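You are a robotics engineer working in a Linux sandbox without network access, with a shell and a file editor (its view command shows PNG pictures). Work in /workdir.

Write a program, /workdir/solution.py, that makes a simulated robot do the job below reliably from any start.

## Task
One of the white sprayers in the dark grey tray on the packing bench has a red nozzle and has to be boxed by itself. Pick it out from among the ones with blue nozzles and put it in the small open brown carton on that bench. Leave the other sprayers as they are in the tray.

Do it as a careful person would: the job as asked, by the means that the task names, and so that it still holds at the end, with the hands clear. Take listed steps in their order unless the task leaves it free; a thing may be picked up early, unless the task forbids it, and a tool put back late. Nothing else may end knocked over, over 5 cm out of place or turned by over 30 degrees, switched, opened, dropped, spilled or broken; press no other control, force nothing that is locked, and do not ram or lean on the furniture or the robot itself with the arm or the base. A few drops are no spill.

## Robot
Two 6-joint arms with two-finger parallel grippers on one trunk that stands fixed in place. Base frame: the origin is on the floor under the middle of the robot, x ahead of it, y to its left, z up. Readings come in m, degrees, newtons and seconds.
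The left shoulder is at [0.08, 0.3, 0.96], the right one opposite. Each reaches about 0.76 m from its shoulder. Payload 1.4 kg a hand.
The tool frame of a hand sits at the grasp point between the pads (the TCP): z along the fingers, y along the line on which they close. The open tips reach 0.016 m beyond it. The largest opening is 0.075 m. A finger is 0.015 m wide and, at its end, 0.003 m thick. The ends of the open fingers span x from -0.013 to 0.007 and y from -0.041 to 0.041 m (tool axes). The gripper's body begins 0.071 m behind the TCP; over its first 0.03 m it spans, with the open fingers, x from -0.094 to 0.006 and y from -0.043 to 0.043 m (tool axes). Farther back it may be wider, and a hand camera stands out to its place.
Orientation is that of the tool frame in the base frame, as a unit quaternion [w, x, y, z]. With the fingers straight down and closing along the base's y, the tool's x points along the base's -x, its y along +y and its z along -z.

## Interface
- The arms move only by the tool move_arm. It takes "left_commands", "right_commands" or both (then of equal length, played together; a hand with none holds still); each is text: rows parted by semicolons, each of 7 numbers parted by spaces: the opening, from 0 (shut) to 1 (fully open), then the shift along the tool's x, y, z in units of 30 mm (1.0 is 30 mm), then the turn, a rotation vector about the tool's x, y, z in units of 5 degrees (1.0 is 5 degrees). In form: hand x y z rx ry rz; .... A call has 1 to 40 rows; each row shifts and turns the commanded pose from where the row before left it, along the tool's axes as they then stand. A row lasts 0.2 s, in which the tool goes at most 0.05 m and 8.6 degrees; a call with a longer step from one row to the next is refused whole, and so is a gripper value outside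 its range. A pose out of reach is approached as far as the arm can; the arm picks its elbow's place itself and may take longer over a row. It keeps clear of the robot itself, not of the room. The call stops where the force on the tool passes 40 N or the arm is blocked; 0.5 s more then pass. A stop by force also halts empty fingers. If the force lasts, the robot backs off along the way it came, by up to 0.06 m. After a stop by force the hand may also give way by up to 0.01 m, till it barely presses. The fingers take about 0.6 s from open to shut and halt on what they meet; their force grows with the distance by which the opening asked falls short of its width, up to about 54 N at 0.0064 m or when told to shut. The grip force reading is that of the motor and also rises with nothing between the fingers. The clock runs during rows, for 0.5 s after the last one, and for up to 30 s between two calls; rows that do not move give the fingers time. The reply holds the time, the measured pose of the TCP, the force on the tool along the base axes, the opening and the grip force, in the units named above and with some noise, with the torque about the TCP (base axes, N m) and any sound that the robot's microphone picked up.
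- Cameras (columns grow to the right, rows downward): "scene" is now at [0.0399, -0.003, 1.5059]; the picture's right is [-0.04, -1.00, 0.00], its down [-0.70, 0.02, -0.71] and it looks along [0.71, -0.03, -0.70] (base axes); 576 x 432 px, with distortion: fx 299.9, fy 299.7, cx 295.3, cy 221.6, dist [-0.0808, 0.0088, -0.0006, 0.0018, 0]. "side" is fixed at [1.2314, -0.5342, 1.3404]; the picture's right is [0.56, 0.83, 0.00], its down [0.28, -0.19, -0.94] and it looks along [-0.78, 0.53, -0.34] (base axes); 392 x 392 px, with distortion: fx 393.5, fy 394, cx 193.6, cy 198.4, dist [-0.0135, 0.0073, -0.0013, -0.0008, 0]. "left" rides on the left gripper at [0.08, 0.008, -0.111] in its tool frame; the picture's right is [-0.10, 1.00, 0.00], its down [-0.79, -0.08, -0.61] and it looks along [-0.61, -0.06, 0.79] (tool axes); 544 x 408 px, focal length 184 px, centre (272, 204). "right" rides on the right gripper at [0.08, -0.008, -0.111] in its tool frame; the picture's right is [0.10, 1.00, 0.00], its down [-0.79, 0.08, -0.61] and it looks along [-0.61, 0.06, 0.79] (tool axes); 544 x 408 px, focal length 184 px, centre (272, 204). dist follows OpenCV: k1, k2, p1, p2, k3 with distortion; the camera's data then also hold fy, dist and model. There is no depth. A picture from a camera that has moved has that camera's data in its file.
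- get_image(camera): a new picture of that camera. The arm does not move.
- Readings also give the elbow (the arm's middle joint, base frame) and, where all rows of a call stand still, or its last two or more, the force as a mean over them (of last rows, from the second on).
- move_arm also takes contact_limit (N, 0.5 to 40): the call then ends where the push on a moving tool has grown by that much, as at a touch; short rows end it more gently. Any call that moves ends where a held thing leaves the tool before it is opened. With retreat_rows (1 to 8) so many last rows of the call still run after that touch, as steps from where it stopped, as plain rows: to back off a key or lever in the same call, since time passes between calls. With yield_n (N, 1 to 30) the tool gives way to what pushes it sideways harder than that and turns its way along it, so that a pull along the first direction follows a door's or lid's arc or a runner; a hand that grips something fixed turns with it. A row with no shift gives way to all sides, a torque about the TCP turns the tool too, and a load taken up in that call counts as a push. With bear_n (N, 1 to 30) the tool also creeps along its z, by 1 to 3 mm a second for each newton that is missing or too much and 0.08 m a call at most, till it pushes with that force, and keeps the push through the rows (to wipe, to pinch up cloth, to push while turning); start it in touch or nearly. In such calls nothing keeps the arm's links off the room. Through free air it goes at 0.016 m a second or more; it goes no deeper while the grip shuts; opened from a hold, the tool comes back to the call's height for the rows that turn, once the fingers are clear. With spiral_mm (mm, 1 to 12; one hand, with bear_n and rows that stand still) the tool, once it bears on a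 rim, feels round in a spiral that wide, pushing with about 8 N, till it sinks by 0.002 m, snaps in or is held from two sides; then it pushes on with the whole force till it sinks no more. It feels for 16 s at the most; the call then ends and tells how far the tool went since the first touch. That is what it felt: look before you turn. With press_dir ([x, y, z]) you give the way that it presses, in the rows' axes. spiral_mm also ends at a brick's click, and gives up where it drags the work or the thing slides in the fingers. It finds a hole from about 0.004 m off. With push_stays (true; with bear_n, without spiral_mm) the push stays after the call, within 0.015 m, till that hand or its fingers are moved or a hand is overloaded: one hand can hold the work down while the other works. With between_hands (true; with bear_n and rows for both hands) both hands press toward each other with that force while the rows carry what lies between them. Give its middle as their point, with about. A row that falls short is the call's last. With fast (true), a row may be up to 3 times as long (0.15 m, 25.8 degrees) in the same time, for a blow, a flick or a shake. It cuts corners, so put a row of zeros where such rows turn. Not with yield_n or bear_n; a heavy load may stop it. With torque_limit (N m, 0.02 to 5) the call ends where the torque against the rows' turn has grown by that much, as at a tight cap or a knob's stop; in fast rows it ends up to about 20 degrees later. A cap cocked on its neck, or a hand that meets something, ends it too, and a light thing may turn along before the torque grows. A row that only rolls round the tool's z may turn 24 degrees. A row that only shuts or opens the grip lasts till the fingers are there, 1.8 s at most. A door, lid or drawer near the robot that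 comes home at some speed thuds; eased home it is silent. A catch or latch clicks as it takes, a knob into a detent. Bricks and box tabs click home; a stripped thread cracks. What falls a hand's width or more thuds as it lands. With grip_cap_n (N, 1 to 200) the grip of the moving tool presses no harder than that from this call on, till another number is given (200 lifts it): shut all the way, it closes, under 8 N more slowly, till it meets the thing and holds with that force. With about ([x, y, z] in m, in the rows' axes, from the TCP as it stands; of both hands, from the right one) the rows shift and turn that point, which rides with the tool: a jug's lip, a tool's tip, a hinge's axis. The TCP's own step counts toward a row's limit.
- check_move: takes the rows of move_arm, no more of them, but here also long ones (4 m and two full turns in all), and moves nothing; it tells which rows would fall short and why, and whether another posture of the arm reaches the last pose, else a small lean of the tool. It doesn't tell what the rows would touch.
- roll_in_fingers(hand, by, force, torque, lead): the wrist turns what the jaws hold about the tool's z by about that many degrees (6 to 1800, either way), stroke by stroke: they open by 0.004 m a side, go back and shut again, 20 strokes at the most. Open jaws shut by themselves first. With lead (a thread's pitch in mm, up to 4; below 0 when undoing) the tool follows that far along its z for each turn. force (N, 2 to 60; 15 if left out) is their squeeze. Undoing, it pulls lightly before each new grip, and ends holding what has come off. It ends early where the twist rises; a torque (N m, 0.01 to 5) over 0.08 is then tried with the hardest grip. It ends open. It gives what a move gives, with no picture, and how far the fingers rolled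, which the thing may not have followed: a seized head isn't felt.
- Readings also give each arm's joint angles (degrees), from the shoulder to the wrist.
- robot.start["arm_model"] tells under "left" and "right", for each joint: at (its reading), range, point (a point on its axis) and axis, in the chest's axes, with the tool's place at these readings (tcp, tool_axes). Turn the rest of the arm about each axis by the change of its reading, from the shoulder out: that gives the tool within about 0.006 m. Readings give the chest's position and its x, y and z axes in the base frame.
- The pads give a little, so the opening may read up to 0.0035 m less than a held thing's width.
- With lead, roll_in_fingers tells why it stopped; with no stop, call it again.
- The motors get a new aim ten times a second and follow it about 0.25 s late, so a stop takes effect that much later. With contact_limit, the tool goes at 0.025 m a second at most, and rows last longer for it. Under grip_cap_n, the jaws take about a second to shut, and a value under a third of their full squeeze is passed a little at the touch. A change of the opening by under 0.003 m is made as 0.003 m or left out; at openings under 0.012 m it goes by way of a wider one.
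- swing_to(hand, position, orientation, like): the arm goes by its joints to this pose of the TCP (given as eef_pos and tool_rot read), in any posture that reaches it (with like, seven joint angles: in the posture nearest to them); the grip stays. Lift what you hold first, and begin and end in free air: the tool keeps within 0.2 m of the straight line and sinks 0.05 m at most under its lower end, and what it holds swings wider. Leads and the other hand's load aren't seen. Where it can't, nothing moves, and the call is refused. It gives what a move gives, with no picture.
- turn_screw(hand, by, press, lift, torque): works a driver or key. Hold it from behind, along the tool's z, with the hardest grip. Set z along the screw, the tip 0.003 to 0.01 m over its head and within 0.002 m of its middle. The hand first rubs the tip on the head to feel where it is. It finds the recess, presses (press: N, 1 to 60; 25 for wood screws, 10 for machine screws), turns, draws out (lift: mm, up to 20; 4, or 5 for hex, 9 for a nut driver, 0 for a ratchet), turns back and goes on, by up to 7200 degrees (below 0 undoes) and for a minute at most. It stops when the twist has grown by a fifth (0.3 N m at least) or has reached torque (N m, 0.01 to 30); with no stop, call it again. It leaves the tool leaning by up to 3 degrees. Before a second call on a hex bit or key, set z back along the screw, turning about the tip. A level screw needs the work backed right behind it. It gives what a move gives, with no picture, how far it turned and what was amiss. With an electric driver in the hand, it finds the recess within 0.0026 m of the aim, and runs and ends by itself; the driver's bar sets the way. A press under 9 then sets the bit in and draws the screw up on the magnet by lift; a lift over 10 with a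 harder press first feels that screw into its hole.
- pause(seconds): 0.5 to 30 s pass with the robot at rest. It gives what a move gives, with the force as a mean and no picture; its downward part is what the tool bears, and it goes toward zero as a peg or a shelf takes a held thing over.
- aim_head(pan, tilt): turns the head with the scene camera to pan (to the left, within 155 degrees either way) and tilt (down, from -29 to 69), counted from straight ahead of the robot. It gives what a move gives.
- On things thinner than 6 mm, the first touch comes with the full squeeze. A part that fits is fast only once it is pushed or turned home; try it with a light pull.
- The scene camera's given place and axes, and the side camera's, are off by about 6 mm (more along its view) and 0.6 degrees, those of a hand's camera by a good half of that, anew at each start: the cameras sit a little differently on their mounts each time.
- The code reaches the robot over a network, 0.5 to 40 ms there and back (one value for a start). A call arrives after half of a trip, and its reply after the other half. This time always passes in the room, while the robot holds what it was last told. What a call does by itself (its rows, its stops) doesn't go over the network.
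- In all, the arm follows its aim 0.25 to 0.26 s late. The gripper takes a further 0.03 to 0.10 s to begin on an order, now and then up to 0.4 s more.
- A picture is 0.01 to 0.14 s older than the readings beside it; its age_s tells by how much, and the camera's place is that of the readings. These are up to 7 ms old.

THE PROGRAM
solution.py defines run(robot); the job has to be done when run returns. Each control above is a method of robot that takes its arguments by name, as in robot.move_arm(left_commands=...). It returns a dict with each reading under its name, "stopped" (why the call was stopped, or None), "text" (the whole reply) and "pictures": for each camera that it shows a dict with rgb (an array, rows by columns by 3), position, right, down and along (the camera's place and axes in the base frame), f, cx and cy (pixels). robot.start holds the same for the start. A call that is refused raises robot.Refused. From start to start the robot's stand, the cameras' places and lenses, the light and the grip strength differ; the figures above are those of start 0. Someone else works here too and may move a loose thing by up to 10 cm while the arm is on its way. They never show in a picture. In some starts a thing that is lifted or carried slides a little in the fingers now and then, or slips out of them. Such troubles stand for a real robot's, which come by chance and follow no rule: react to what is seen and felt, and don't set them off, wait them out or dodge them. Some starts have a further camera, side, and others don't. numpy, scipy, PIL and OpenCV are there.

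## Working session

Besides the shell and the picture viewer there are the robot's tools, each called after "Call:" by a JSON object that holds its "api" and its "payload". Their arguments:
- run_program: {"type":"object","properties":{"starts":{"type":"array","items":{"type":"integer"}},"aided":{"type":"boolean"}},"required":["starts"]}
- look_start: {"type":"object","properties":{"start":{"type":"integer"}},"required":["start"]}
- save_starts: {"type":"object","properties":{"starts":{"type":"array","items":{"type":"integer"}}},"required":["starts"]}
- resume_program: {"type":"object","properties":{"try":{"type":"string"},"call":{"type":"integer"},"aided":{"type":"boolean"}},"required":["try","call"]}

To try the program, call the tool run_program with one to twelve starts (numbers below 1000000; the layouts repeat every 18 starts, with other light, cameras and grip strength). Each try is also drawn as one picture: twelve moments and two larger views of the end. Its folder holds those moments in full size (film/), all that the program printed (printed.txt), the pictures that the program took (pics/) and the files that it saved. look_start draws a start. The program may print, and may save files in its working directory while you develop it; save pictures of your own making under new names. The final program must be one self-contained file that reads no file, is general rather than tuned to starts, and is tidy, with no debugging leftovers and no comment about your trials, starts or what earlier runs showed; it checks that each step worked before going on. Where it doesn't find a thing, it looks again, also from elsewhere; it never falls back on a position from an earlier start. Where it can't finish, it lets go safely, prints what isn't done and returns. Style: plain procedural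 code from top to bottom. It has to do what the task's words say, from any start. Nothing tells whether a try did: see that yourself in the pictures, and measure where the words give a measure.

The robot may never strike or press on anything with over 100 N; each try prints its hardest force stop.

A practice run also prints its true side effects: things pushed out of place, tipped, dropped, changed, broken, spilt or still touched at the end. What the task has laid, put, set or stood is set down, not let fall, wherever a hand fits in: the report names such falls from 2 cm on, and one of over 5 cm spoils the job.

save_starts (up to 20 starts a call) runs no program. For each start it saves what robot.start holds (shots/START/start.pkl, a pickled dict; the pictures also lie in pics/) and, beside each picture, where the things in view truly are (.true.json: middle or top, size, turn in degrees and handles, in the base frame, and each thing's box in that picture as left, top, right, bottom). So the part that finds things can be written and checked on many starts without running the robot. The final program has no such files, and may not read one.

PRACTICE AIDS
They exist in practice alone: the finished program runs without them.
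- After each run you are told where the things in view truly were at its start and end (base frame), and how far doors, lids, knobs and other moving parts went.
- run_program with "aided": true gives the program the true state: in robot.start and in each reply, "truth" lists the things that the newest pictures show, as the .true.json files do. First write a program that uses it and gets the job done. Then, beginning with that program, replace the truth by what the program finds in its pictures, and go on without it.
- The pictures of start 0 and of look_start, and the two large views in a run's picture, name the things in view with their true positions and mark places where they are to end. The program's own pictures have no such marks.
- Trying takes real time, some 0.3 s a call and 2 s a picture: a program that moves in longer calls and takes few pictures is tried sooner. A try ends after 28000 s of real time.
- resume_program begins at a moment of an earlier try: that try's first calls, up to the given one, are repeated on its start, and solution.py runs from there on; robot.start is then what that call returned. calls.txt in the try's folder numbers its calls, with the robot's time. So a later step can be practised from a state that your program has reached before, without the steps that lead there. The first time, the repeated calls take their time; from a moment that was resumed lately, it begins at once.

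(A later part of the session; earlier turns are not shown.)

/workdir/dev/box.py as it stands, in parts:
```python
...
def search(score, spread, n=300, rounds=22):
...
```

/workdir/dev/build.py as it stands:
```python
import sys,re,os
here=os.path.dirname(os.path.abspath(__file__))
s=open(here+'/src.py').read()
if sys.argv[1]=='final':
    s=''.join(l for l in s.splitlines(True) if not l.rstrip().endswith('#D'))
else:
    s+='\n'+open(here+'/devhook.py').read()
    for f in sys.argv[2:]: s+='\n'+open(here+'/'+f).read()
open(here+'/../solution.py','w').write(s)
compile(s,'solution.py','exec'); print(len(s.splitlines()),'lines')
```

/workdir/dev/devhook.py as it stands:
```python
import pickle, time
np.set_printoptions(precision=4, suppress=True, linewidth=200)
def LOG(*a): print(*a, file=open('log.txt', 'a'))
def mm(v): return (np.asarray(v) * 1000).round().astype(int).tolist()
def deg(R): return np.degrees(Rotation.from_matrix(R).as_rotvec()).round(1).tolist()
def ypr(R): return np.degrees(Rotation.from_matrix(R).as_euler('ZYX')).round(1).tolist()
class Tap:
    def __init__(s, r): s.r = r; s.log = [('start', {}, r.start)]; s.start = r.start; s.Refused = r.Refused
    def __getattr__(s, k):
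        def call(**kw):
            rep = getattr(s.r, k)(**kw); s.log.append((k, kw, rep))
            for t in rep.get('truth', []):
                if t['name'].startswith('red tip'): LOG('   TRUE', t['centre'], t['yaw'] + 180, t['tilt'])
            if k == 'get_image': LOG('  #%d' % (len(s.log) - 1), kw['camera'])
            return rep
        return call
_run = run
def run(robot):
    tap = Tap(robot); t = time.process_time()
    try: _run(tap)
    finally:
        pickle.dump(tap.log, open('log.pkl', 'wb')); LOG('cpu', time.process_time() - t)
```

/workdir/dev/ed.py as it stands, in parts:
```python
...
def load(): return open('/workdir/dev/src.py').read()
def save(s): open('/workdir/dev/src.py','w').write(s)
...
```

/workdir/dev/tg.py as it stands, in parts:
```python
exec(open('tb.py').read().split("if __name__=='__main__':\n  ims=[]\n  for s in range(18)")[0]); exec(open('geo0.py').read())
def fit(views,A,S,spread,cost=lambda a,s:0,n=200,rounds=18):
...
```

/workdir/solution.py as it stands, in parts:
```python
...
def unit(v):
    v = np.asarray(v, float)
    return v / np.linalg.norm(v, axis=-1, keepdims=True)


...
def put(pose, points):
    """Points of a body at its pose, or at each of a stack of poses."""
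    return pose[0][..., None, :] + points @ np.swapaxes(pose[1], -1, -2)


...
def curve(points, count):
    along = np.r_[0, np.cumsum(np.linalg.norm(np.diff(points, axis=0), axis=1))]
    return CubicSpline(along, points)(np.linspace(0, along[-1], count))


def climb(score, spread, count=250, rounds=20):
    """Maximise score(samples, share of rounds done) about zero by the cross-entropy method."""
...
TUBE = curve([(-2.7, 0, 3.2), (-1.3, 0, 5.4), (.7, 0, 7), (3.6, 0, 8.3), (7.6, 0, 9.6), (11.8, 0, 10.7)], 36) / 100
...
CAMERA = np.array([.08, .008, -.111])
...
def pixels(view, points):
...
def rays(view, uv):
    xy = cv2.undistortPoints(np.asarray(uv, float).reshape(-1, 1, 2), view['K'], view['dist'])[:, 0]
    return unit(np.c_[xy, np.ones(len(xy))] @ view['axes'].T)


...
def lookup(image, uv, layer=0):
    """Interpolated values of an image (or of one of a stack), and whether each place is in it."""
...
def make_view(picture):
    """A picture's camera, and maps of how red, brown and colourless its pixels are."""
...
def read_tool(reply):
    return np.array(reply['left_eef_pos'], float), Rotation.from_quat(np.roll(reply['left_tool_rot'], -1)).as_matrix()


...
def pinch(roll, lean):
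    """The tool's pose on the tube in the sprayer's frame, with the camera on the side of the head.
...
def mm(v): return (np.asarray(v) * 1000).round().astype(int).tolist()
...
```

View /tmp/m.png

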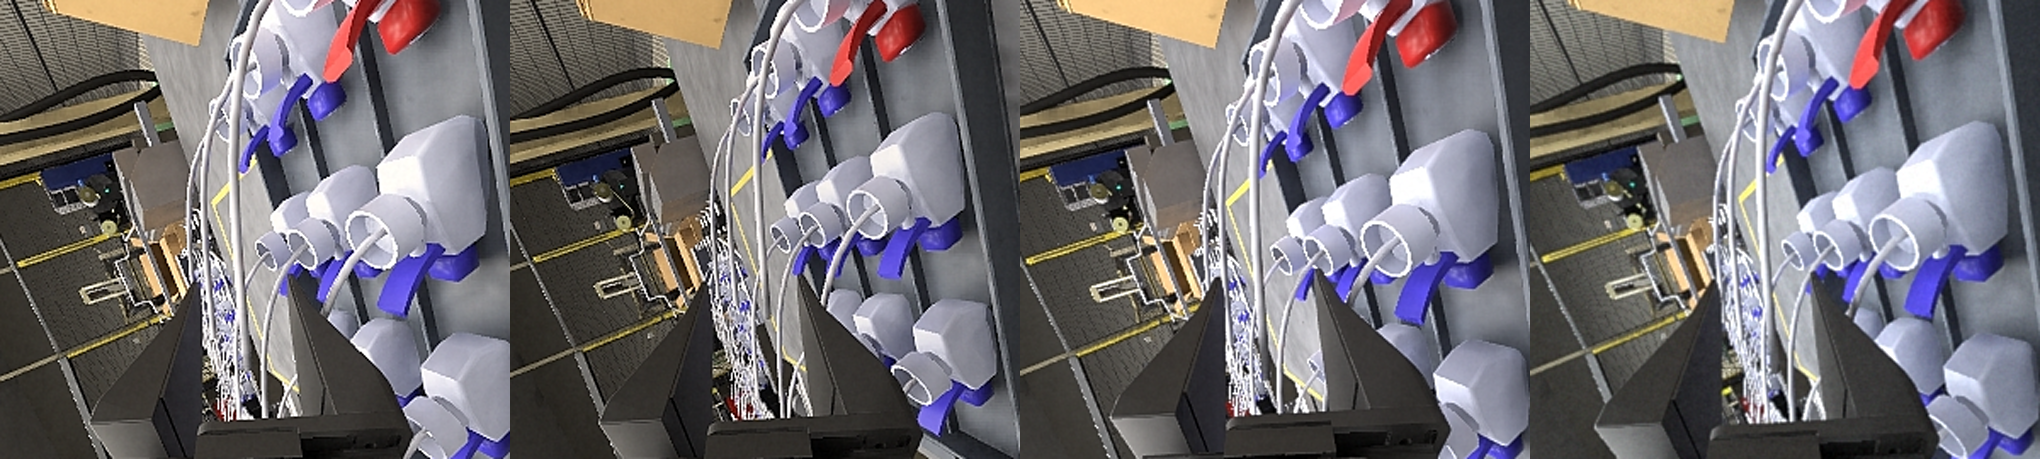

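```bash
cd /workdir; cat runs/005_start10/printed.txt | cut -c1-220 | head -40; grep -n "depth\|for d" runs/005_start10/solution.py | head; python3 - <<'E'
import pickle,glob,re,numpy as np
rows=[]
for d in sorted(glob.glob('/workdir/runs/008*')+glob.glob('/workdir/runs/01[23]*')):
    t=open(d+'/log.txt').read()
    w=re.search(r' w (0\.00\d*) (\S+)',t); h=re.findall(r'pinch \[(.*?)\]',t); m=re.findall(r'station 3.*miss \[(.*?)\]',t)
    rows.append((float(w.group(1)),w.group(2),d.split('/')[-1],m[0],h))
for r in sorted(rows): print(r)
E
```

```text
155:    for d in (8,12,16,20,25,30,4,36):
(0.0007, '57.9', '013_start999001', '1, 0, -1', [])
(0.0014, '28.4', '013_start4242', '-1, -1, 0', ['1, 1, -3', '2, 1, -2'])
(0.0018, '28.8', '008_start20', '1, -1, -1', ['1, -1, -5', '2, 0, -5'])
(0.0019, '25.5', '013_start123457', '1, 2, 0', ['4, 1, -2', '5, 1, -2'])
(0.002, '26.2', '012_start27', '3, 2, 1', ['8, 2, -1', '8, 2, -1'])
(0.0021, '26.4', '013_start31337', '0, 0, 0', ['1, 0, -2', '3, -1, -2'])
(0.0021, '28.4', '012_start30', '1, -2, 0', ['4, -1, -3', '6, 0, -3'])
(0.0022, '25.0', '008_start22', '1, -1, 0', ['6, -2, -2', '8, -1, -1'])
(0.0022, '26.5', '012_start28', '1, 0, 0', ['5, -1, -2', '7, -1, -1'])
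(0.0023, '25.0', '013_start20264', '0, -1, -1', ['1, -2, -4', '0, -2, -4'])
(0.0023, '28.4', '008_start25', '1, 0, 0', ['3, 1, -2', '5, 2, -1'])
(0.0024, '26.2', '013_start777', '1, -1, -1', ['2, -1, -4', '3, -1, -5'])
(0.0024, '26.4', '013_start101', '2, 1, -2', ['4, 1, -4', '6, 1, -3'])
(0.0024, '28.7', '012_start33', '1, 1, 0', ['4, 0, -2', '6, 1, -1'])
(0.0025, '28.4', '008_start18', '2, 0, -1', ['5, -1, -3', '5, 0, -3'])
(0.0026, '26.0', '008_start21', '2, -1, 0', ['5, 0, -2', '6, 0, -2'])
(0.0027, '28.9', '013_start765432', '1, 0, 1', ['1, 0, -3', '2, 0, -3'])
(0.003, '24.5', '012_start32', '0, 0, 1', ['0, 1, -2', '1, 1, -3'])
(0.003, '24.7', '012_start31', '1, 1, 0', ['0, 0, -3', '0, 1, -4'])
(0.003, '28.6', '013_start90210', '1, 0, -2', ['3, 1, -4', '5, 2, -3'])
(0.003, '28.7', '012_start34', '1, 1, 0', ['1, 0, -4', '2, -1, -3'])
(0.0031, '24.6', '008_start19', '-1, -1, 2', ['-1, 1, -1', '-1, 1, -1'])
(0.0031, '25.6', '013_start500003', '2, 0, 0', ['3, 1, -1', '5, 2, 0'])
(0.0032, '24.3', '008_start23', '1, 2, -1', ['1, 1, -3', '2, 1, -3'])
(0.0032, '25.6', '012_start29', '2, 0, 0', ['1, 0, -3', '1, 0, -4'])
(0.0032, '25.7', '008_start24', '0, 0, 0', ['-3, 0, -4', '-1, 0, -4'])
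(0.0032, '28.0', '012_start26', '2, -1, 0', ['1, 0, -2', '1, 0, -2'])
```

```bash
cd /workdir; ls runs/005_start10; sed -n 135,175p runs/005_start10/solution.py | cut -c1-240; cat runs/005_start10/log.txt 2>/dev/null | cut -c1-200 | tail -30
```

```text
calls.txt
film
film.png
log.pkl
log.txt
pics
printed.txt
solution.py
    P=poses(best.x)
    LOG('plan',best.x[:2],np.degrees(best.x[2:5]).round(),best.x[5:7],np.degrees(best.x[7:]).round(),np.array([margins(o,S,g,G,c,sy) for o,S in P]).min(0))
    return [(o+S@g,S@G) for o,S in P]
def run(robot):
    log=[]; T={}
    def upd(r):
        for t in r['truth']: T[t['name']]=t
    def shot(tag,*cams):
        for c in cams:
            r=robot.get_image(camera=c); log.append((tag,c,r,L.rep)); upd(r)
        t=T['red tipped sprayer']; LOG('##',tag,t['centre'],t['yaw'],t['tilt'],t['foot_top_z'],L.rep['left_gripper_width'],L.rep['left_finger_force'])
    upd(robot.start)
    L=Arm(robot,'left')
    g,G=grasp(-1,np.radians(70),np.radians(30))
    def target():
        t=T['red tipped sprayer']; S=rv([0,0,np.radians(t['yaw']+180)]); o=np.r_[t['centre'][:2],.884]
        return o+S@g,S@G
    L.go([0.30,0.3,1.0]); L.go([0.33,0.3,1.12],tool(45,0,0))
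    p,R=target()
    L.go(p-R[:,2]*.09+[0,-.08,.11],R,op=.6); shot('look','left')
    for d in (8,12,16,20,25,30,4,36):
        p,R=target(); p=p+R[:,2]*d/1000
        L.go(p-R[:,2]*.06,R,op=.6)
        L.go(p,R,step=.015,hold=1); shot(f'at{d}','left')
        L.go(op=0,hold=3,grip_cap_n=25); shot(f'shut{d}','left')
        L.go(p+[0,0,.03],step=.015,hold=3); shot(f'lift{d}','left')
        L.go(p+[0,0,-.002],step=.01); L.go(op=.6,hold=2); L.go(p-R[:,2]*.06,step=.015); shot('free','left')
    pickle.dump(log,open('log.pkl','wb'))
go [0.598  0.2698 1.0024] err [-0.0015  0.0008  0.0065] [ 0.2 -0.7 -0.2] q [-13.7, 44.0, 0.0, 62.1, 35.6, 32.0, 38.1] F [0.1, 0.6, 1.1] w 0.0012 26.2 stop None t 68.8 []
## shut30 [0.547, 0.23, 0.961] -117.0 5 [0.888, 1.033] 0.0012 26.2
go [0.598  0.2698 1.0324] err [-0.0017  0.0008 -0.0009] [0.3 0.1 0. ] q [-13.7, 44.4, 0.0, 56.1, 41.9, 32.1, 38.1] F [-3.3, -1.2, -1.4] w 0.0012 26.1 stop None t 70.5 []
## lift30 [0.546, 0.229, 0.983] -117.0 6 [0.912, 1.055] 0.0012 26.1
go [0.598  0.2698 1.0004] err [-0.0011  0.0012  0.0068] [ 0.3 -0.7 -0. ] q [-13.7, 44.0, 0.0, 62.4, 35.2, 32.1, 38.1] F [-4.5, -3.3, -0.5] w 0.0012 26.2 stop None t 72.1 []
go [0.598  0.2698 1.0004] err [-0.0013  0.0009  0.0041] [ 0.1 -0.4  0.2] q [-13.7, 43.9, 0.0, 63.4, 34.3, 32.1, 38.6] F [2.1, 0.6, 1.1] w 0.045 0.0 stop None t 73.6 []
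go [0.567  0.3147 1.0275] err [ 0.0004 -0.0013 -0.0079] [-0.   1.4  0.1] q [-19.3, 43.1, 0.0, 59.3, 49.5, 29.3, 28.7] F [1.1, 0.1, -2.0] w 0.045 0.1 stop None t 75.1 []
## free [0.55, 0.23, 0.954] -123.0 0 [0.884, 1.024] 0.045 0.1
go [0.5625 0.3285 1.0384] err [-0.0011 -0.0017  0.0101] [ 0.9 -1.   0.1] q [-21.0, 50.2, 0.0, 39.1, 69.5, 26.9, 17.9] F [0.7, -0.1, 1.6] w 0.045 0.0 stop None t 75.8 []
go [0.5903 0.2816 1.0133] err [-0.0017 -0.0002  0.0012] [-0.2  0.1 -0.1] q [-15.2, 49.4, 0.0, 50.2, 50.8, 28.6, 29.1] F [5.1, 2.4, 0.2] w 0.045 0.1 stop None t 77.3 []
## at4 [0.55, 0.23, 0.954] -123.0 0 [0.884, 1.024] 0.045 0.1
go [0.5903 0.2816 1.0133] err [-0.001   0.0005 -0.0004] [0.2 0.2 0. ] q [-15.2, 49.4, 0.0, 50.2, 50.7, 29.1, 29.2] F [2.0, 0.9, 0.2] w 0.0033 26.2 stop None t 80.2 []
## shut4 [0.551, 0.229, 0.955] -122.0 2 [0.885, 1.026] 0.0033 26.2
go [0.5903 0.2816 1.0433] err [-0.0018  0.      0.0036] [ 0.3 -0.2  0. ] q [-15.1, 50.8, 0.0, 40.0, 59.1, 29.1, 29.2] F [-2.5, -0.6, -1.7] w 0.0033 25.9 stop None t 82.0 []
## lift4 [0.549, 0.228, 0.989] -122.0 1 [0.918, 1.059] 0.0033 25.9
go [0.5903 0.2816 1.0113] err [-0.0014  0.0002  0.0014] [0.2 0.2 0. ] q [-15.2, 49.3, 0.0, 50.3, 50.7, 29.1, 29.1] F [5.7, 2.6, 0.6] w 0.0033 25.9 stop None t 83.3 []
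go [0.5903 0.2816 1.0113] err [-0.0012  0.0006  0.0012] [0.2 0.2 0. ] q [-15.2, 49.4, 0.0, 50.2, 50.7, 29.1, 29.1] F [0.6, 0.4, -0.7] w 0.045 0.0 stop None t 85.0 []
go [0.5625 0.3285 1.0384] err [-0.0023 -0.0018  0.0053] [0.6 0.1 0.3] q [-21.0, 50.2, 0.0, 40.4, 69.2, 27.0, 18.2] F [-4.4, -4.0, -2.9] w 0.045 0.2 stop None t 86.5 []
## free [0.55, 0.23, 0.954] -123.0 0 [0.884, 1.024] 0.045 0.2
go [0.5773 0.3034 1.025 ] err [-0.0019  0.0002  0.0021] [-0.2  0.3 -0. ] q [-18.0, 49.5, 0.0, 46.5, 59.0, 27.4, 24.2] F [9.9, 6.0, 2.8] w 0.045 0.1 stop None t 87.5 []
go [0.6051 0.2565 0.9999] err [-0.0029 -0.0007  0.0085] [-0.2 -0.6 -0.1] q [-12.1, 49.3, 0.0, 52.5, 43.0, 30.3, 34.7] F [1.6, 1.6, 0.4] w 0.045 0.0 stop None t 89.0 []
## at36 [0.55, 0.23, 0.954] -123.0 0 [0.884, 1.024] 0.045 0.0
go [0.6051 0.2565 0.9999] err [-0.0014  0.0006  0.0076] [ 0.4 -1.  -0.1] q [-12.1, 49.4, 0.0, 52.4, 42.8, 30.6, 34.4] F [-3.3, 0.3, 0.2] w 0.0003 38.3 stop None t 91.9 []
## shut36 [0.549, 0.225, 0.96] -118.0 9 [0.886, 1.035] 0.0003 38.3
go [0.6051 0.2565 1.0299] err [-0.0022  0.0002  0.0054] [ 0.3 -0.7 -0.1] q [-12.0, 50.4, 0.0, 44.2, 50.2, 30.7, 34.5] F [-5.2, -1.0, -1.3] w 0.0003 37.7 stop None t 93.6 []
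## lift36 [0.548, 0.224, 0.988] -118.0 9 [0.915, 1.062] 0.0003 37.7
go [0.6051 0.2565 0.9979] err [-0.0013  0.0017  0.0102] [ 0.2 -0.8  0.2] q [-12.2, 49.5, 0.0, 52.2, 43.0, 30.6, 34.6] F [5.2, 2.2, 3.0] w 0.0003 38.2 stop None t 94.9 []
go [0.6051 0.2565 0.9979] err [-0.0024  0.0011  0.0066] [ 0.2 -0.2  0. ] q [-12.2, 49.5, 0.0, 52.7, 43.1, 30.7, 34.4] F [-4.9, -1.2, -0.9] w 0.0447 0.0 stop None t 96.2 []
go [0.5773 0.3034 1.025 ] err [-0.0013 -0.0024 -0.0038] [-0.1  1.1  0.3] q [-17.7, 49.5, 0.0, 47.6, 58.0, 28.0, 24.9] F [-7.5, -5.5, -3.6] w 0.0447 0.0 stop None t 97.7 []
## free [0.554, 0.227, 0.954] -126.0 0 [0.884, 1.024] 0.0447 0.0
```

```bash
cd /workdir; grep -E "## (shut|lift)" runs/005_start10/log.txt | cut -c1-100; python3 - <<'E'
import pickle,cv2,numpy as np
L=pickle.load(open('/workdir/runs/005_start10/log.pkl','rb'))
ims=[]
for d in (4,8,12,16,20,25,30,36):
    im=[l for l in L if l[0]=='shut%d'%d][0][2]['pictures']['left']['rgb'][140:280,235:325]
    im=cv2.resize(im,None,fx=2.8,fy=2.8,interpolation=cv2.INTER_CUBIC); cv2.putText(im,str(d),(5,20),0,.7,(255,255,0),2); ims.append(im)
cv2.imwrite('/tmp/m.png',np.hstack(ims)[...,::-1])
E
```

```text
## shut8 [0.522, 0.252, 0.961] -82.0 10 [0.888, 1.035] 0.0033 26.1
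## lift8 [0.524, 0.252, 0.983] -82.0 11 [0.91, 1.057] 0.0033 26.3
## shut12 [0.532, 0.252, 0.963] -96.0 7 [0.89, 1.036] 0.0033 25.9
## lift12 [0.532, 0.252, 0.979] -96.0 8 [0.906, 1.053] 0.0033 25.9
## shut16 [0.539, 0.245, 0.961] -105.0 6 [0.89, 1.032] 0.003 26.3
## lift16 [0.539, 0.245, 0.981] -105.0 7 [0.909, 1.054] 0.003 26.4
## shut20 [0.543, 0.239, 0.961] -110.0 4 [0.89, 1.032] 0.0024 26.6
## lift20 [0.542, 0.239, 0.983] -110.0 5 [0.91, 1.056] 0.0024 26.4
## shut25 [0.547, 0.233, 0.96] -115.0 5 [0.886, 1.033] 0.0033 26.0
## lift25 [0.545, 0.233, 0.98] -115.0 5 [0.907, 1.052] 0.0033 25.7
## shut30 [0.547, 0.23, 0.961] -117.0 5 [0.888, 1.033] 0.0012 26.2
## lift30 [0.546, 0.229, 0.983] -117.0 6 [0.912, 1.055] 0.0012 26.1
## shut4 [0.551, 0.229, 0.955] -122.0 2 [0.885, 1.026] 0.0033 26.2
## lift4 [0.549, 0.228, 0.989] -122.0 1 [0.918, 1.059] 0.0033 25.9
## shut36 [0.549, 0.225, 0.96] -118.0 9 [0.886, 1.035] 0.0003 38.3
## lift36 [0.548, 0.224, 0.988] -118.0 9 [0.915, 1.062] 0.0003 37.7
```

View /tmp/m.png

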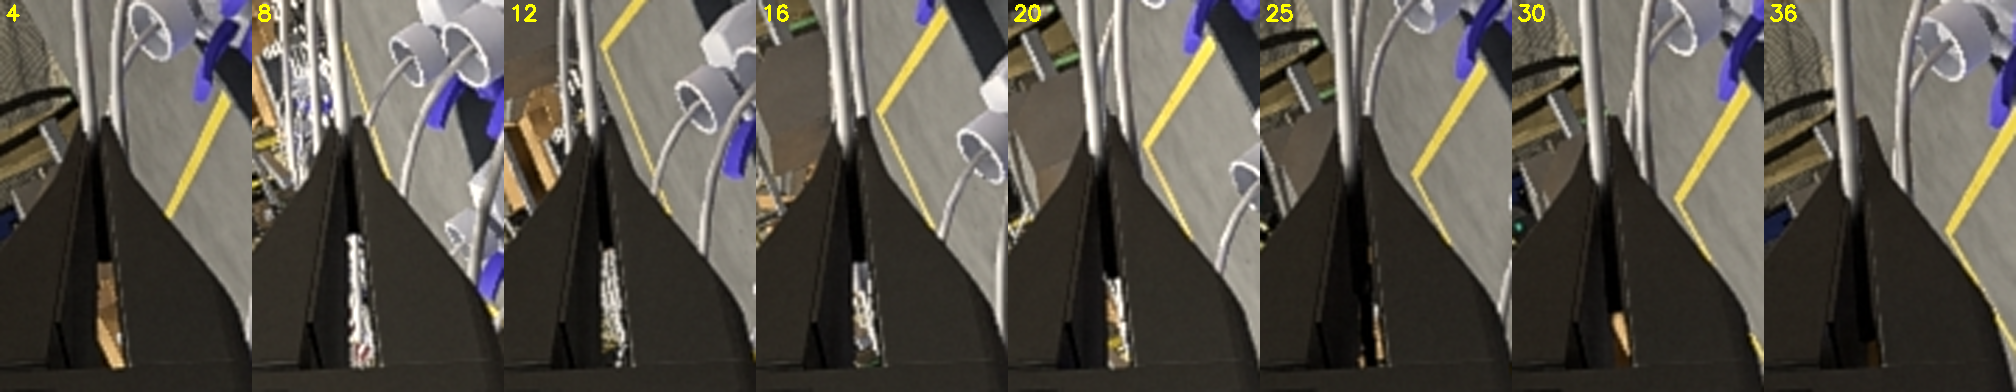

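```bash
cd /workdir
python3 - <<'E'
import pickle,cv2,numpy as np
ims=[]
for s,i in [(999001,0),(999001,5),(90210,0),(90210,5)]:
    L=pickle.load(open('/workdir/runs/013_start%d/log.pkl'%s,'rb'))
    im=L[i][2]['pictures']['left']['rgb'][150:350,160:410].astype(float)
    im=(255*(im/255)**.6).astype(np.uint8)
    ims.append(cv2.resize(im,None,fx=3.6,fy=3.6,interpolation=cv2.INTER_CUBIC))
cv2.imwrite('/tmp/m.png',np.vstack([np.hstack(ims[:2]),np.hstack(ims[2:])])[...,::-1])
E
```

```text
(no output)
```

View /tmp/m.png

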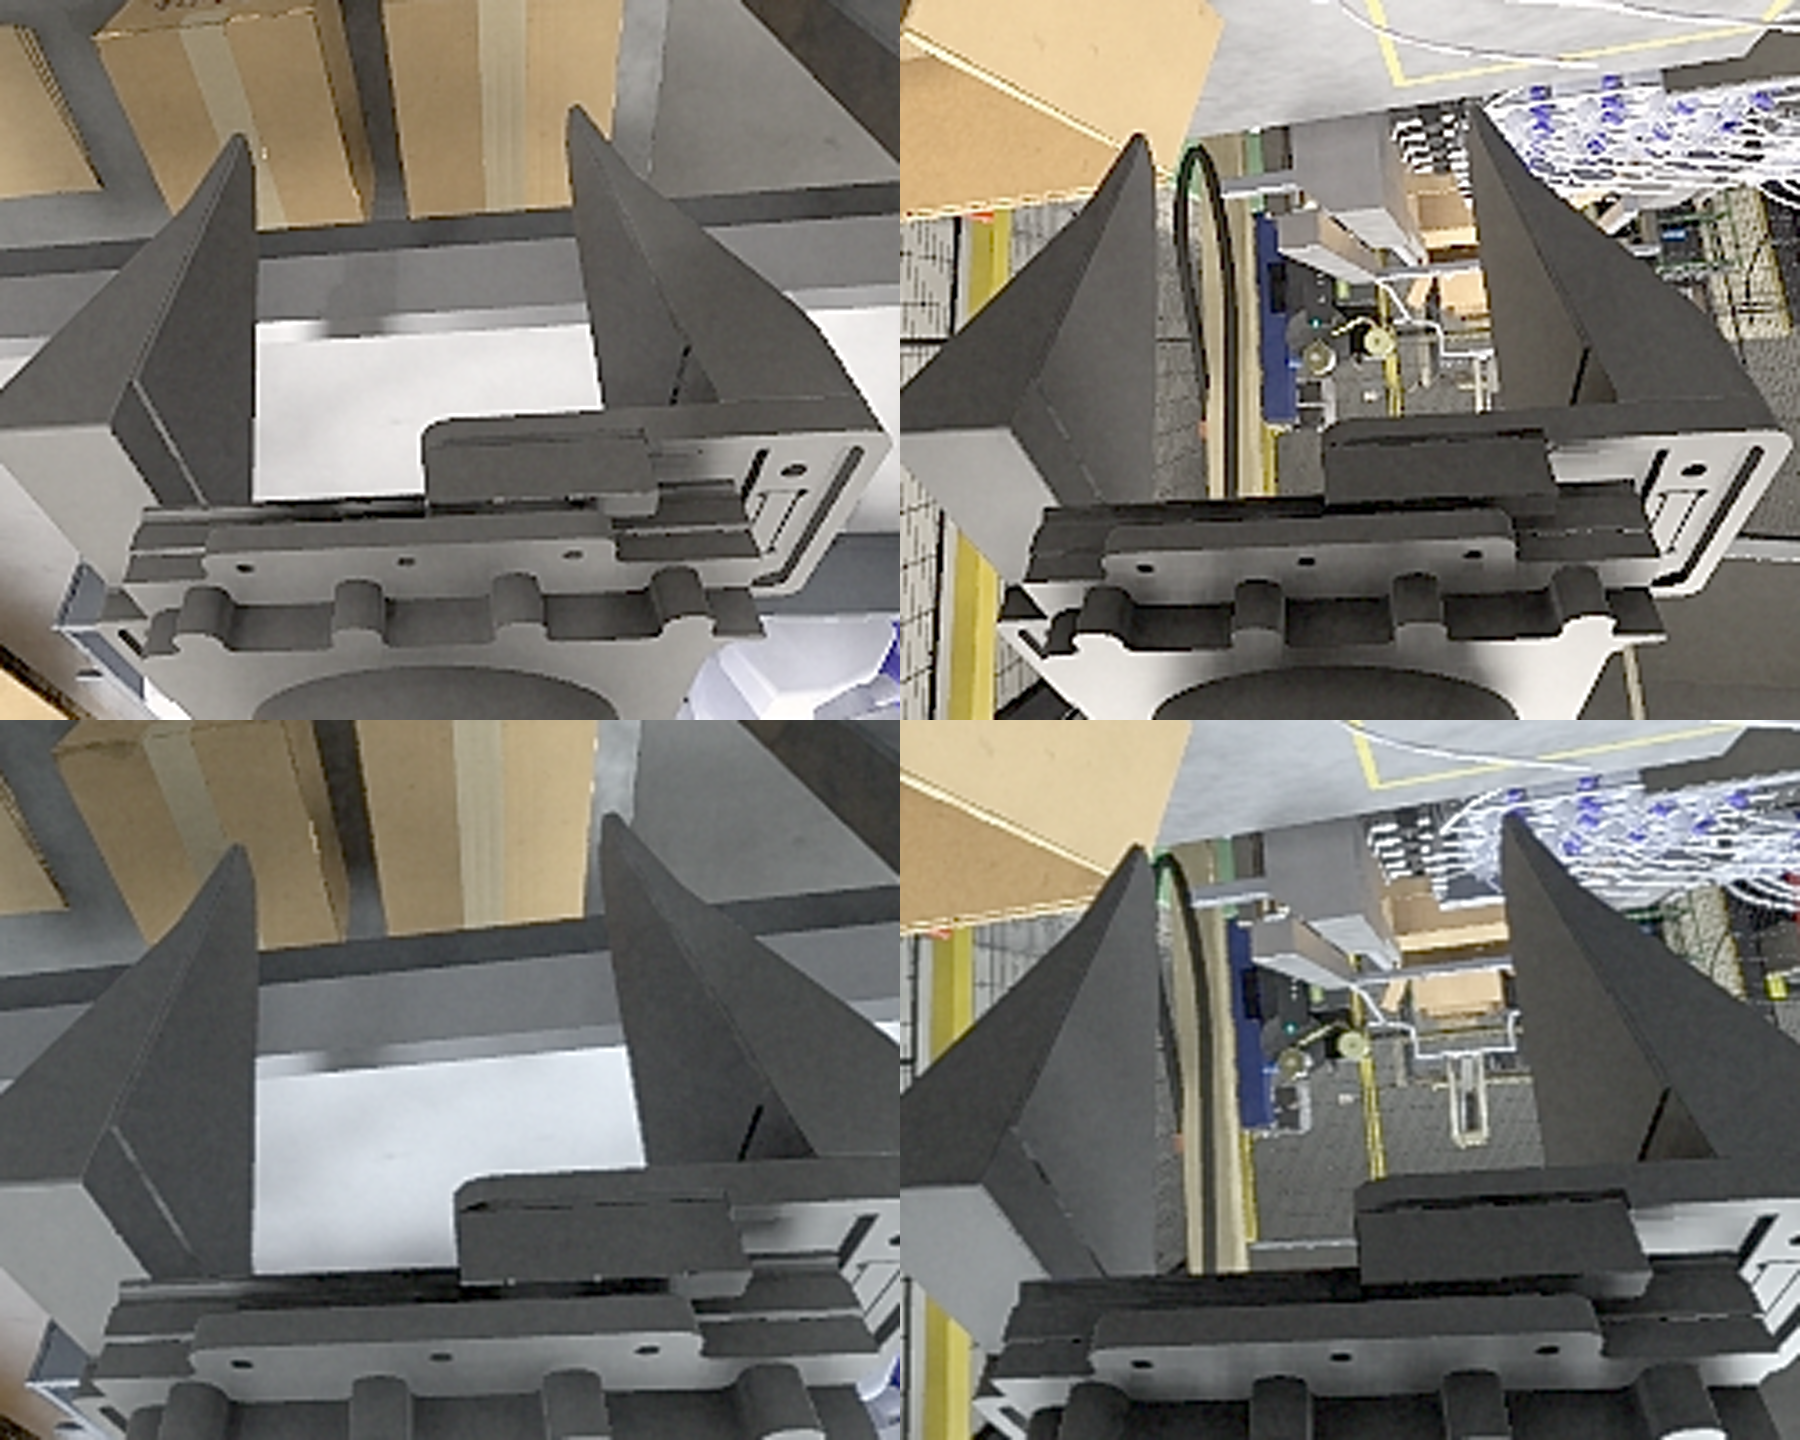

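```bash
cd /workdir; cat > dev/tips.py <<'E'
import sys,pickle,glob,re,os
sys.path.insert(0,'/workdir')
import solution as S, numpy as np, cv2
D=[]
for d in sorted(glob.glob('/workdir/runs/008*')+glob.glob('/workdir/runs/01[23]*')):
    L=pickle.load(open(d+'/log.pkl','rb')); w=float(re.search(r' w (0\.00\d*) (\S+)',open(d+'/log.txt').read()).group(1))
    st=L[0][2]; pic=st['pictures']['left']; tool=S.read_tool(st)
    D.append(dict(name=d.split('/')[-1],w=w,pic=pic,tool=tool,op=st['left_gripper_width']))
pickle.dump(D,open('/tmp/tips.pkl','wb'))
ims=[]
for e in sorted(D,key=lambda e:e['w']):
    v=S.make_view(e['pic']); t=e['tool']
    P=np.array([[.007,s*e['op']/2,.016] for s in (-1,1)]); uv=S.pixels(v,S.put(t,P))
    print(e['name'][4:],e['w'],'f %.1f'%e['pic']['f'],e['pic']['cx'],e['pic']['cy'],S.mm((v['eye']-t[0])@t[1]),(v['axes'][:,2]@t[1]).round(3),uv.round(1).tolist(), list(e['pic'].keys())[7:])
E
python3 dev/build.py dev; python3 dev/tips.py | cut -c1-200
```

```text
826 lines
start999001 0.0007 f 184.5 272.0 204.0 [80, 8, -109] [-0.61  -0.059  0.79 ] [[222.7, 183.5], [318.4, 175.3]] ['age_s', 'rgb']
start4242 0.0014 f 184.5 272.0 204.0 [80, 7, -110] [-0.61  -0.061  0.79 ] [[224.7, 182.6], [319.7, 174.6]] ['age_s', 'rgb']
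start20 0.0018 f 184.5 272.0 204.0 [80, 9, -110] [-0.612 -0.057  0.789] [[222.0, 183.0], [317.3, 175.0]] ['age_s', 'rgb']
start123457 0.0019 f 184.5 272.0 204.0 [82, 9, -109] [-0.608 -0.06   0.792] [[223.1, 186.2], [317.9, 178.3]] ['age_s', 'rgb']
start27 0.002 f 184.5 272.0 204.0 [82, 8, -110] [-0.611 -0.06   0.789] [[224.1, 184.2], [318.6, 176.2]] ['age_s', 'rgb']
start30 0.0021 f 184.5 272.0 204.0 [81, 7, -110] [-0.611 -0.059  0.79 ] [[224.9, 183.4], [319.9, 175.5]] ['age_s', 'rgb']
start31337 0.0021 f 184.5 272.0 204.0 [80, 7, -110] [-0.61 -0.06  0.79] [[224.1, 182.4], [319.5, 174.3]] ['age_s', 'rgb']
start22 0.0022 f 184.5 272.0 204.0 [80, 9, -110] [-0.609 -0.058  0.791] [[222.7, 183.6], [317.7, 175.5]] ['age_s', 'rgb']
start28 0.0022 f 184.5 272.0 204.0 [81, 7, -110] [-0.608 -0.059  0.792] [[225.4, 184.5], [320.0, 176.4]] ['age_s', 'rgb']
start25 0.0023 f 184.5 272.0 204.0 [81, 9, -110] [-0.609 -0.062  0.79 ] [[222.9, 184.1], [317.8, 175.8]] ['age_s', 'rgb']
start20264 0.0023 f 184.5 272.0 204.0 [79, 8, -110] [-0.61 -0.06  0.79] [[223.0, 182.0], [318.5, 173.7]] ['age_s', 'rgb']
start33 0.0024 f 184.5 272.0 204.0 [81, 9, -110] [-0.609 -0.058  0.791] [[222.6, 184.4], [317.3, 176.2]] ['age_s', 'rgb']
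start101 0.0024 f 184.5 272.0 204.0 [79, 7, -110] [-0.607 -0.06   0.792] [[224.3, 182.9], [319.7, 174.8]] ['age_s', 'rgb']
start777 0.0024 f 184.5 272.0 204.0 [81, 8, -111] [-0.608 -0.059  0.791] [[223.7, 184.2], [318.1, 176.0]] ['age_s', 'rgb']
start18 0.0025 f 184.5 272.0 204.0 [80, 7, -110] [-0.611 -0.06   0.789] [[224.7, 183.1], [319.8, 174.7]] ['age_s', 'rgb']
start21 0.0026 f 184.5 272.0 204.0 [80, 7, -111] [-0.609 -0.057  0.791] [[224.3, 182.7], [319.3, 174.5]] ['age_s', 'rgb']
start765432 0.0027 f 184.5 272.0 204.0 [81, 7, -110] [-0.609 -0.059  0.791] [[224.7, 184.1], [319.5, 176.1]] ['age_s', 'rgb']
start31 0.003 f 184.5 272.0 204.0 [80, 7, -110] [-0.61  -0.061  0.79 ] [[225.2, 183.2], [320.0, 175.0]] ['age_s', 'rgb']
start32 0.003 f 184.5 272.0 204.0 [81, 9, -110] [-0.609 -0.061  0.791] [[223.3, 183.8], [318.3, 175.7]] ['age_s', 'rgb']
start34 0.003 f 184.5 272.0 204.0 [80, 7, -110] [-0.608 -0.059  0.791] [[224.0, 182.8], [319.3, 174.7]] ['age_s', 'rgb']
start90210 0.003 f 184.5 272.0 204.0 [80, 7, -110] [-0.609 -0.06   0.791] [[225.6, 183.0], [320.7, 175.1]] ['age_s', 'rgb']
start19 0.0031 f 184.5 272.0 204.0 [80, 9, -110] [-0.608 -0.058  0.792] [[222.6, 183.5], [317.5, 175.4]] ['age_s', 'rgb']
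start500003 0.0031 f 184.5 272.0 204.0 [80, 7, -110] [-0.608 -0.059  0.792] [[225.2, 183.6], [320.4, 175.5]] ['age_s', 'rgb']
start23 0.0032 f 184.5 272.0 204.0 [80, 9, -110] [-0.608 -0.062  0.792] [[223.2, 183.7], [318.1, 175.3]] ['age_s', 'rgb']
start24 0.0032 f 184.5 272.0 204.0 [80, 7, -110] [-0.609 -0.061  0.791] [[225.0, 182.8], [320.1, 174.6]] ['age_s', 'rgb']
start26 0.0032 f 184.5 272.0 204.0 [80, 7, -110] [-0.61  -0.058  0.79 ] [[224.6, 182.9], [319.9, 174.6]] ['age_s', 'rgb']
start29 0.0032 f 184.5 272.0 204.0 [80, 7, -110] [-0.609 -0.057  0.791] [[224.2, 182.5], [319.6, 174.5]] ['age_s', 'rgb']
```

```bash
cd /workdir; cat > dev/mount.py <<'E'
import sys,pickle,glob,re,os
sys.path.insert(0,'/workdir')
from solution import *
import solution as S
from scipy.optimize import minimize
D=[]
for d in sorted(glob.glob('/workdir/runs/008*')+glob.glob('/workdir/runs/01[23]*')):
    L=pickle.load(open(d+'/log.pkl','rb')); w=float(re.search(r' w (0\.00\d*) (\S+)',open(d+'/log.txt').read()).group(1))
    V=[]
    for i,j in ((0,0),(5,4)):
        v=make_view(L[i][2]['pictures']['left']); t=read_tool(L[j][2])
        v['eye']=(v['eye']-t[0])@t[1]; v['axes']=t[1].T@v['axes']; v['op']=L[j][2]['left_gripper_width']
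        v['L']={b:cv2.GaussianBlur(np.log(v['rgb'].max(2).astype(np.float32)+20),(0,0),.5*b) for b in (4,2,1.2)}
        V.append(v)
    D.append(dict(name=d.split('start')[-1],w=w,V=V))
def back(v,eye,zuv,k,val):
    uv=np.array(zuv)/3.6+[160,150]-.36; r=rays(v,uv); return eye+r*((val-eye[k])/r[:,k])[:,None]
ref=[e for e in D if e['name']=='999001'][0]['V'][0]
def model(shift):
    eye=ref['eye']+shift
    o=back(ref,eye,[(583,108),(620,155),(680,215),(790,295)],0,.006); o[:,1]-=.0375
    i=back(ref,eye,[(568,118),(573,235),(600,395)],1,.0375); i[:,1]=0
    return np.vstack([o[::-1],i])
def pts(F,op):
    P=np.concatenate([np.linspace(a,b,8,endpoint=False) for a,b in zip(F[:-1],F[1:])]); W=np.repeat(unit(np.diff(F,axis=0)),8,0)
    P=P+[0,op/2,0]
    return np.vstack([P,P*[1,-1,1]]),np.vstack([W,-W*[1,-1,1]])
def score(V,F,x,b):
    s=0
    for v in V:
        P,W=pts(F,v['op']); P=P-x[:,None]; uv=pixels(v,P); a=b*unit((pixels(v,P+.001*W)-uv)[...,::-1]*[-1,1])
        s=s+np.tanh((lookup(v['L'][b],uv+a)[0]-lookup(v['L'][b],uv-a)[0])/.4).mean(1)
    return s/len(V)
def fit(V,F): return climb(lambda x,d:score(V,F,x,4 if d<.25 else 2 if d<.5 else 1.2),[.007]*3)
if __name__=='__main__':
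    shift=-.008*ref['axes'][:,2]
    for it in range(2):
        F=model(shift); X=np.array([fit(e['V'],F)[1] for e in D]); print(mm(shift),mm(X.mean(0)),mm(X.std(0))); shift=shift-X.mean(0)
    F=model(shift); print((F*1000).round(1))
    for it in range(2):
        X=np.array([fit(e['V'],F)[1] for e in D]); X-=X.mean(0)
        free=[(0,1),(1,1),(2,1),(3,1),(3,2),(4,0),(4,2),(5,0),(6,0)]
        def mk(p):
            G=F.copy()
            for (i,k),q in zip(free,p): G[i,k]+=q/1000
            return G
        r=minimize(lambda p:-np.mean([score(e['V'],mk(p),x[None],1.2)[0] for e,x in zip(D,X)])+.001*(p**2).sum(),np.zeros(len(free)),method='Powell',options=dict(maxiter=2,xtol=.05))
        F=mk(r.x); print(r.fun,(F*1000).round(1).tolist())
    np.save('/workdir/dev/F.npy',F)
    A=ref['axes']
    for e in sorted(D,key=lambda e:e['w']):
        f=[fit(V,F) for V in (e['V'],e['V'][:1],e['V'][1:])]
        print(e['name'].rjust(7),e['w'],*['%.2f %s'%(s,((x+e['V'][0]['eye']-CAMERA)@A*1000).round(1)) for s,x in f])
E
python3 dev/mount.py
```

```text
[5, 0, -6] [3, -1, -7] [2, 2, 4]
[2, 1, 1] [2, -1, -3] [2, 2, 4]
[[  6.   20.8 -39.7]
 [  6.   11.6 -20.8]
 [  6.    6.5  -2.6]
 [  6.    3.4  15.2]
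 [  5.    0.   13.3]
 [-17.2   0.    1.8]
 [-32.    0.  -28.1]]
-0.6471605045044825 [[6.0, 19.6, -39.7], [6.0, 11.0, -20.8], [6.0, 5.7, -2.6], [6.0, 2.7, 15.0], [5.4, 0.0, 14.7], [-18.0, 0.0, 1.8], [-33.0, 0.0, -28.1]]
-0.6599382041392271 [[6.0, 19.4, -39.7], [6.0, 10.9, -20.8], [6.0, 5.5, -2.6], [6.0, 2.5, 14.9], [5.2, 0.0, 15.0], [-18.2, 0.0, 1.8], [-33.6, 0.0, -28.1]]
 999001 0.0007 0.77 [-1.3 -1.3 -8.6] 0.70 [ -1.   -0.7 -10. ] 0.86 [-1.6 -1.3 -8.3]
   4242 0.0014 0.73 [-3.6  1.6 -7.6] 0.70 [-3.4  1.5 -7.4] 0.76 [-3.8  1.7 -7.5]
     20 0.0018 0.81 [ 1.   2.5 -5.2] 0.71 [ 1.   2.  -4.2] 0.92 [ 0.9  1.9 -3. ]
 123457 0.0019 0.80 [-2.5  3.7 -2.4] 0.75 [-2.5  4.2 -3.7] 0.86 [-2.4  3.1 -1.3]
     27 0.002 0.77 [-4.3 -1.1 -0.4] 0.73 [-4.6 -1.2 -0.3] 0.83 [-4.2 -1.2 -0.9]
     30 0.0021 0.80 [-0.8  2.7 -4. ] 0.73 [-1.1  2.2 -2.5] 0.90 [-0.6  2.6 -3.9]
  31337 0.0021 0.79 [-0.2 -1.3 -3.8] 0.67 [-0.3 -1.5 -3.9] 0.93 [-0.1 -1.  -3.2]
     22 0.0022 0.74 [ 0.1 -1.9 -2.9] 0.67 [ 0.1 -2.2 -2.5] 0.81 [-0.1 -1.8 -3.4]
     28 0.0022 0.68 [-0.3  1.5 -2.5] 0.68 [-0.3  2.4 -4.3] 0.67 [-0.8  2.8 -7.6]
     25 0.0023 0.77 [-3.1 -0.4  1.1] 0.69 [-3.1 -0.2  0.7] 0.86 [-3.1 -0.4  1.3]
  20264 0.0023 0.75 [ 3.3 -0.  -3.7] 0.70 [ 3.2 -0.8 -3.1] 0.86 [ 3.1  0.6 -3. ]
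     33 0.0024 0.79 [-2.1  1.3  0.4] 0.65 [-2.2  1.5 -0.2] 0.94 [-2.   0.7  1.4]
    101 0.0024 0.81 [-2.8 -1.9  0.4] 0.73 [-2.8 -2.2  0.6] 0.90 [-2.8 -1.7  0.6]
    777 0.0024 0.80 [ 2.8  0.3 -2. ] 0.80 [ 2.5  0.9 -3.9] 0.86 [ 3.1  0.2 -1.8]
     18 0.0025 0.76 [-1.   0.3  1.4] 0.73 [-1.   0.2  1.4] 0.79 [-1.1  0.5  0.7]
     21 0.0026 0.73 [-3.2 -0.7 -2.3] 0.74 [-3.2 -1.5 -0.3] 0.75 [-3.4 -0.6 -2.9]
 765432 0.0027 0.78 [-1.1 -3.7 -1.7] 0.79 [-1.2 -3.5 -2.5] 0.78 [-1.  -4.  -1.1]
     31 0.003 0.80 [-0.4 -2.9  2.8] 0.73 [-0.1 -2.9  2.6] 0.87 [-0.7 -2.9  3.2]
     32 0.003 0.75 [-0.7 -2.5  0.4] 0.65 [-0.7 -2.5  0.4] 0.85 [-0.7 -2.  -0. ]
     34 0.003 0.72 [ 0.7 -3.3  0.5] 0.62 [ 0.9 -3.1 -0.1] 0.84 [ 0.4 -3.6  2.1]
  90210 0.003 0.72 [-4.5  0.1  5.1] 0.68 [-4.4  0.   5.3] 0.77 [-4.8  0.3  5.4]
     19 0.0031 0.80 [-2.4 -1.8  0.7] 0.71 [-2.5 -1.9  0.4] 0.91 [-2.3 -1.4  1.3]
 500003 0.0031 0.76 [-4.2 -1.3  2.6] 0.61 [-4.2 -1.3  2.7] 0.91 [-4.1 -0.7  1. ]
     23 0.0032 0.72 [-1.3  0.7  0.8] 0.58 [-1.3  1.1 -0.6] 0.88 [-1.4  0.5  1.3]
     24 0.0032 0.76 [ 0.4 -4.1  7.2] 0.76 [ 0.5 -3.7  5.8] 0.76 [-0.  -3.4  4.5]
     26 0.0032 0.75 [0.8 1.  5.7] 0.72 [0.8 1.1 5.3] 0.78 [0.7 1.  5.7]
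     29 0.0032 0.76 [-0.4 -1.3  2.8] 0.71 [ 0.  -1.5  2.1] 0.90 [-0.8 -1.2  3.2]
```

```bash
cd /workdir
cat > /tmp/d.py <<'E'
import sys
sys.path.insert(0,'/workdir')
from solution import *
from scipy.spatial import cKDTree
def hand(op):
    P=[]
    for z in np.linspace(.016,-.061,40):
        xb=np.interp(-z,[-.016,-.002,.028,.061],[-.013,-.018,-.034,-.052]); th=np.interp(-z,[-.016,.003,.021,.04,.061],[.003,.0055,.011,.02,.024])
        P+=[(x,s*(op/2+y),z) for x in np.linspace(xb,.007,15) for y in (0,th/2,th) for s in (-1,1)]
    n=len(P)
    P+=[(x,y,z) for x in np.linspace(-.094,.006,30) for y in np.linspace(-.043,.043,25) for z in (-.071,-.085,-.101)]
    return np.array(P),n
for dx in (0,.004):
  T=cKDTree(np.vstack([curve(TUBE,200)+[.113,dx,0]]))
  for roll,lean,dz,op in [(70,30,0,.045),(70,30,.01,.045),(70,30,-.005,.045),(70,30,-.005,.036),(70,30,-.005,.03),(60,30,-.005,.036),(80,30,-.005,.036),(70,25,-.005,.036)]:
    p,R=pinch(roll,lean); H,n=hand(op); d=T.query(put((p+dz*R[:,2],R),H))[0]-.002
    print(dx,roll,lean,dz,op,'finger',mm(d[:n].min()),mm(H[d[:n].argmin()]),'body',mm(d[n:].min()),mm(H[n+d[n:].argmin()]))
E
python3 /tmp/d.py
```

```text
0 70 30 0 0.045 finger 4 [-22, 29, -6] body 21 [-94, 29, -71]
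0 70 30 0.01 0.045 finger -1 [-27, 32, -16] body 12 [-94, 29, -71]
0 70 30 -0.005 0.045 finger 7 [-19, 28, 0] body 25 [-94, 29, -71]
0 70 30 -0.005 0.036 finger 10 [-22, 24, -6] body 25 [-94, 29, -71]
0 70 30 -0.005 0.03 finger 12 [-23, 22, -8] body 25 [-94, 29, -71]
0 60 30 -0.005 0.036 finger 11 [-16, 22, 8] body 29 [-94, 25, -71]
0 80 30 -0.005 0.036 finger 7 [-25, 26, -12] body 20 [-94, 29, -71]
0 70 25 -0.005 0.036 finger 11 [-19, 23, 0] body 35 [-94, 29, -71]
0.004 70 30 0 0.045 finger 3 [-25, 31, -12] body 17 [-94, 29, -71]
0.004 70 30 0.01 0.045 finger -2 [-29, 33, -20] body 8 [-94, 29, -71]
0.004 70 30 -0.005 0.045 finger 5 [-22, 29, -6] body 21 [-94, 29, -71]
0.004 70 30 -0.005 0.036 finger 8 [-24, 26, -10] body 21 [-94, 29, -71]
0.004 70 30 -0.005 0.03 finger 11 [-25, 23, -12] body 21 [-94, 29, -71]
0.004 60 30 -0.005 0.036 finger 11 [-19, 23, 0] body 26 [-94, 25, -71]
0.004 80 30 -0.005 0.036 finger 5 [-27, 27, -16] body 16 [-94, 29, -71]
0.004 70 25 -0.005 0.036 finger 10 [-22, 24, -6] body 31 [-94, 29, -71]
```

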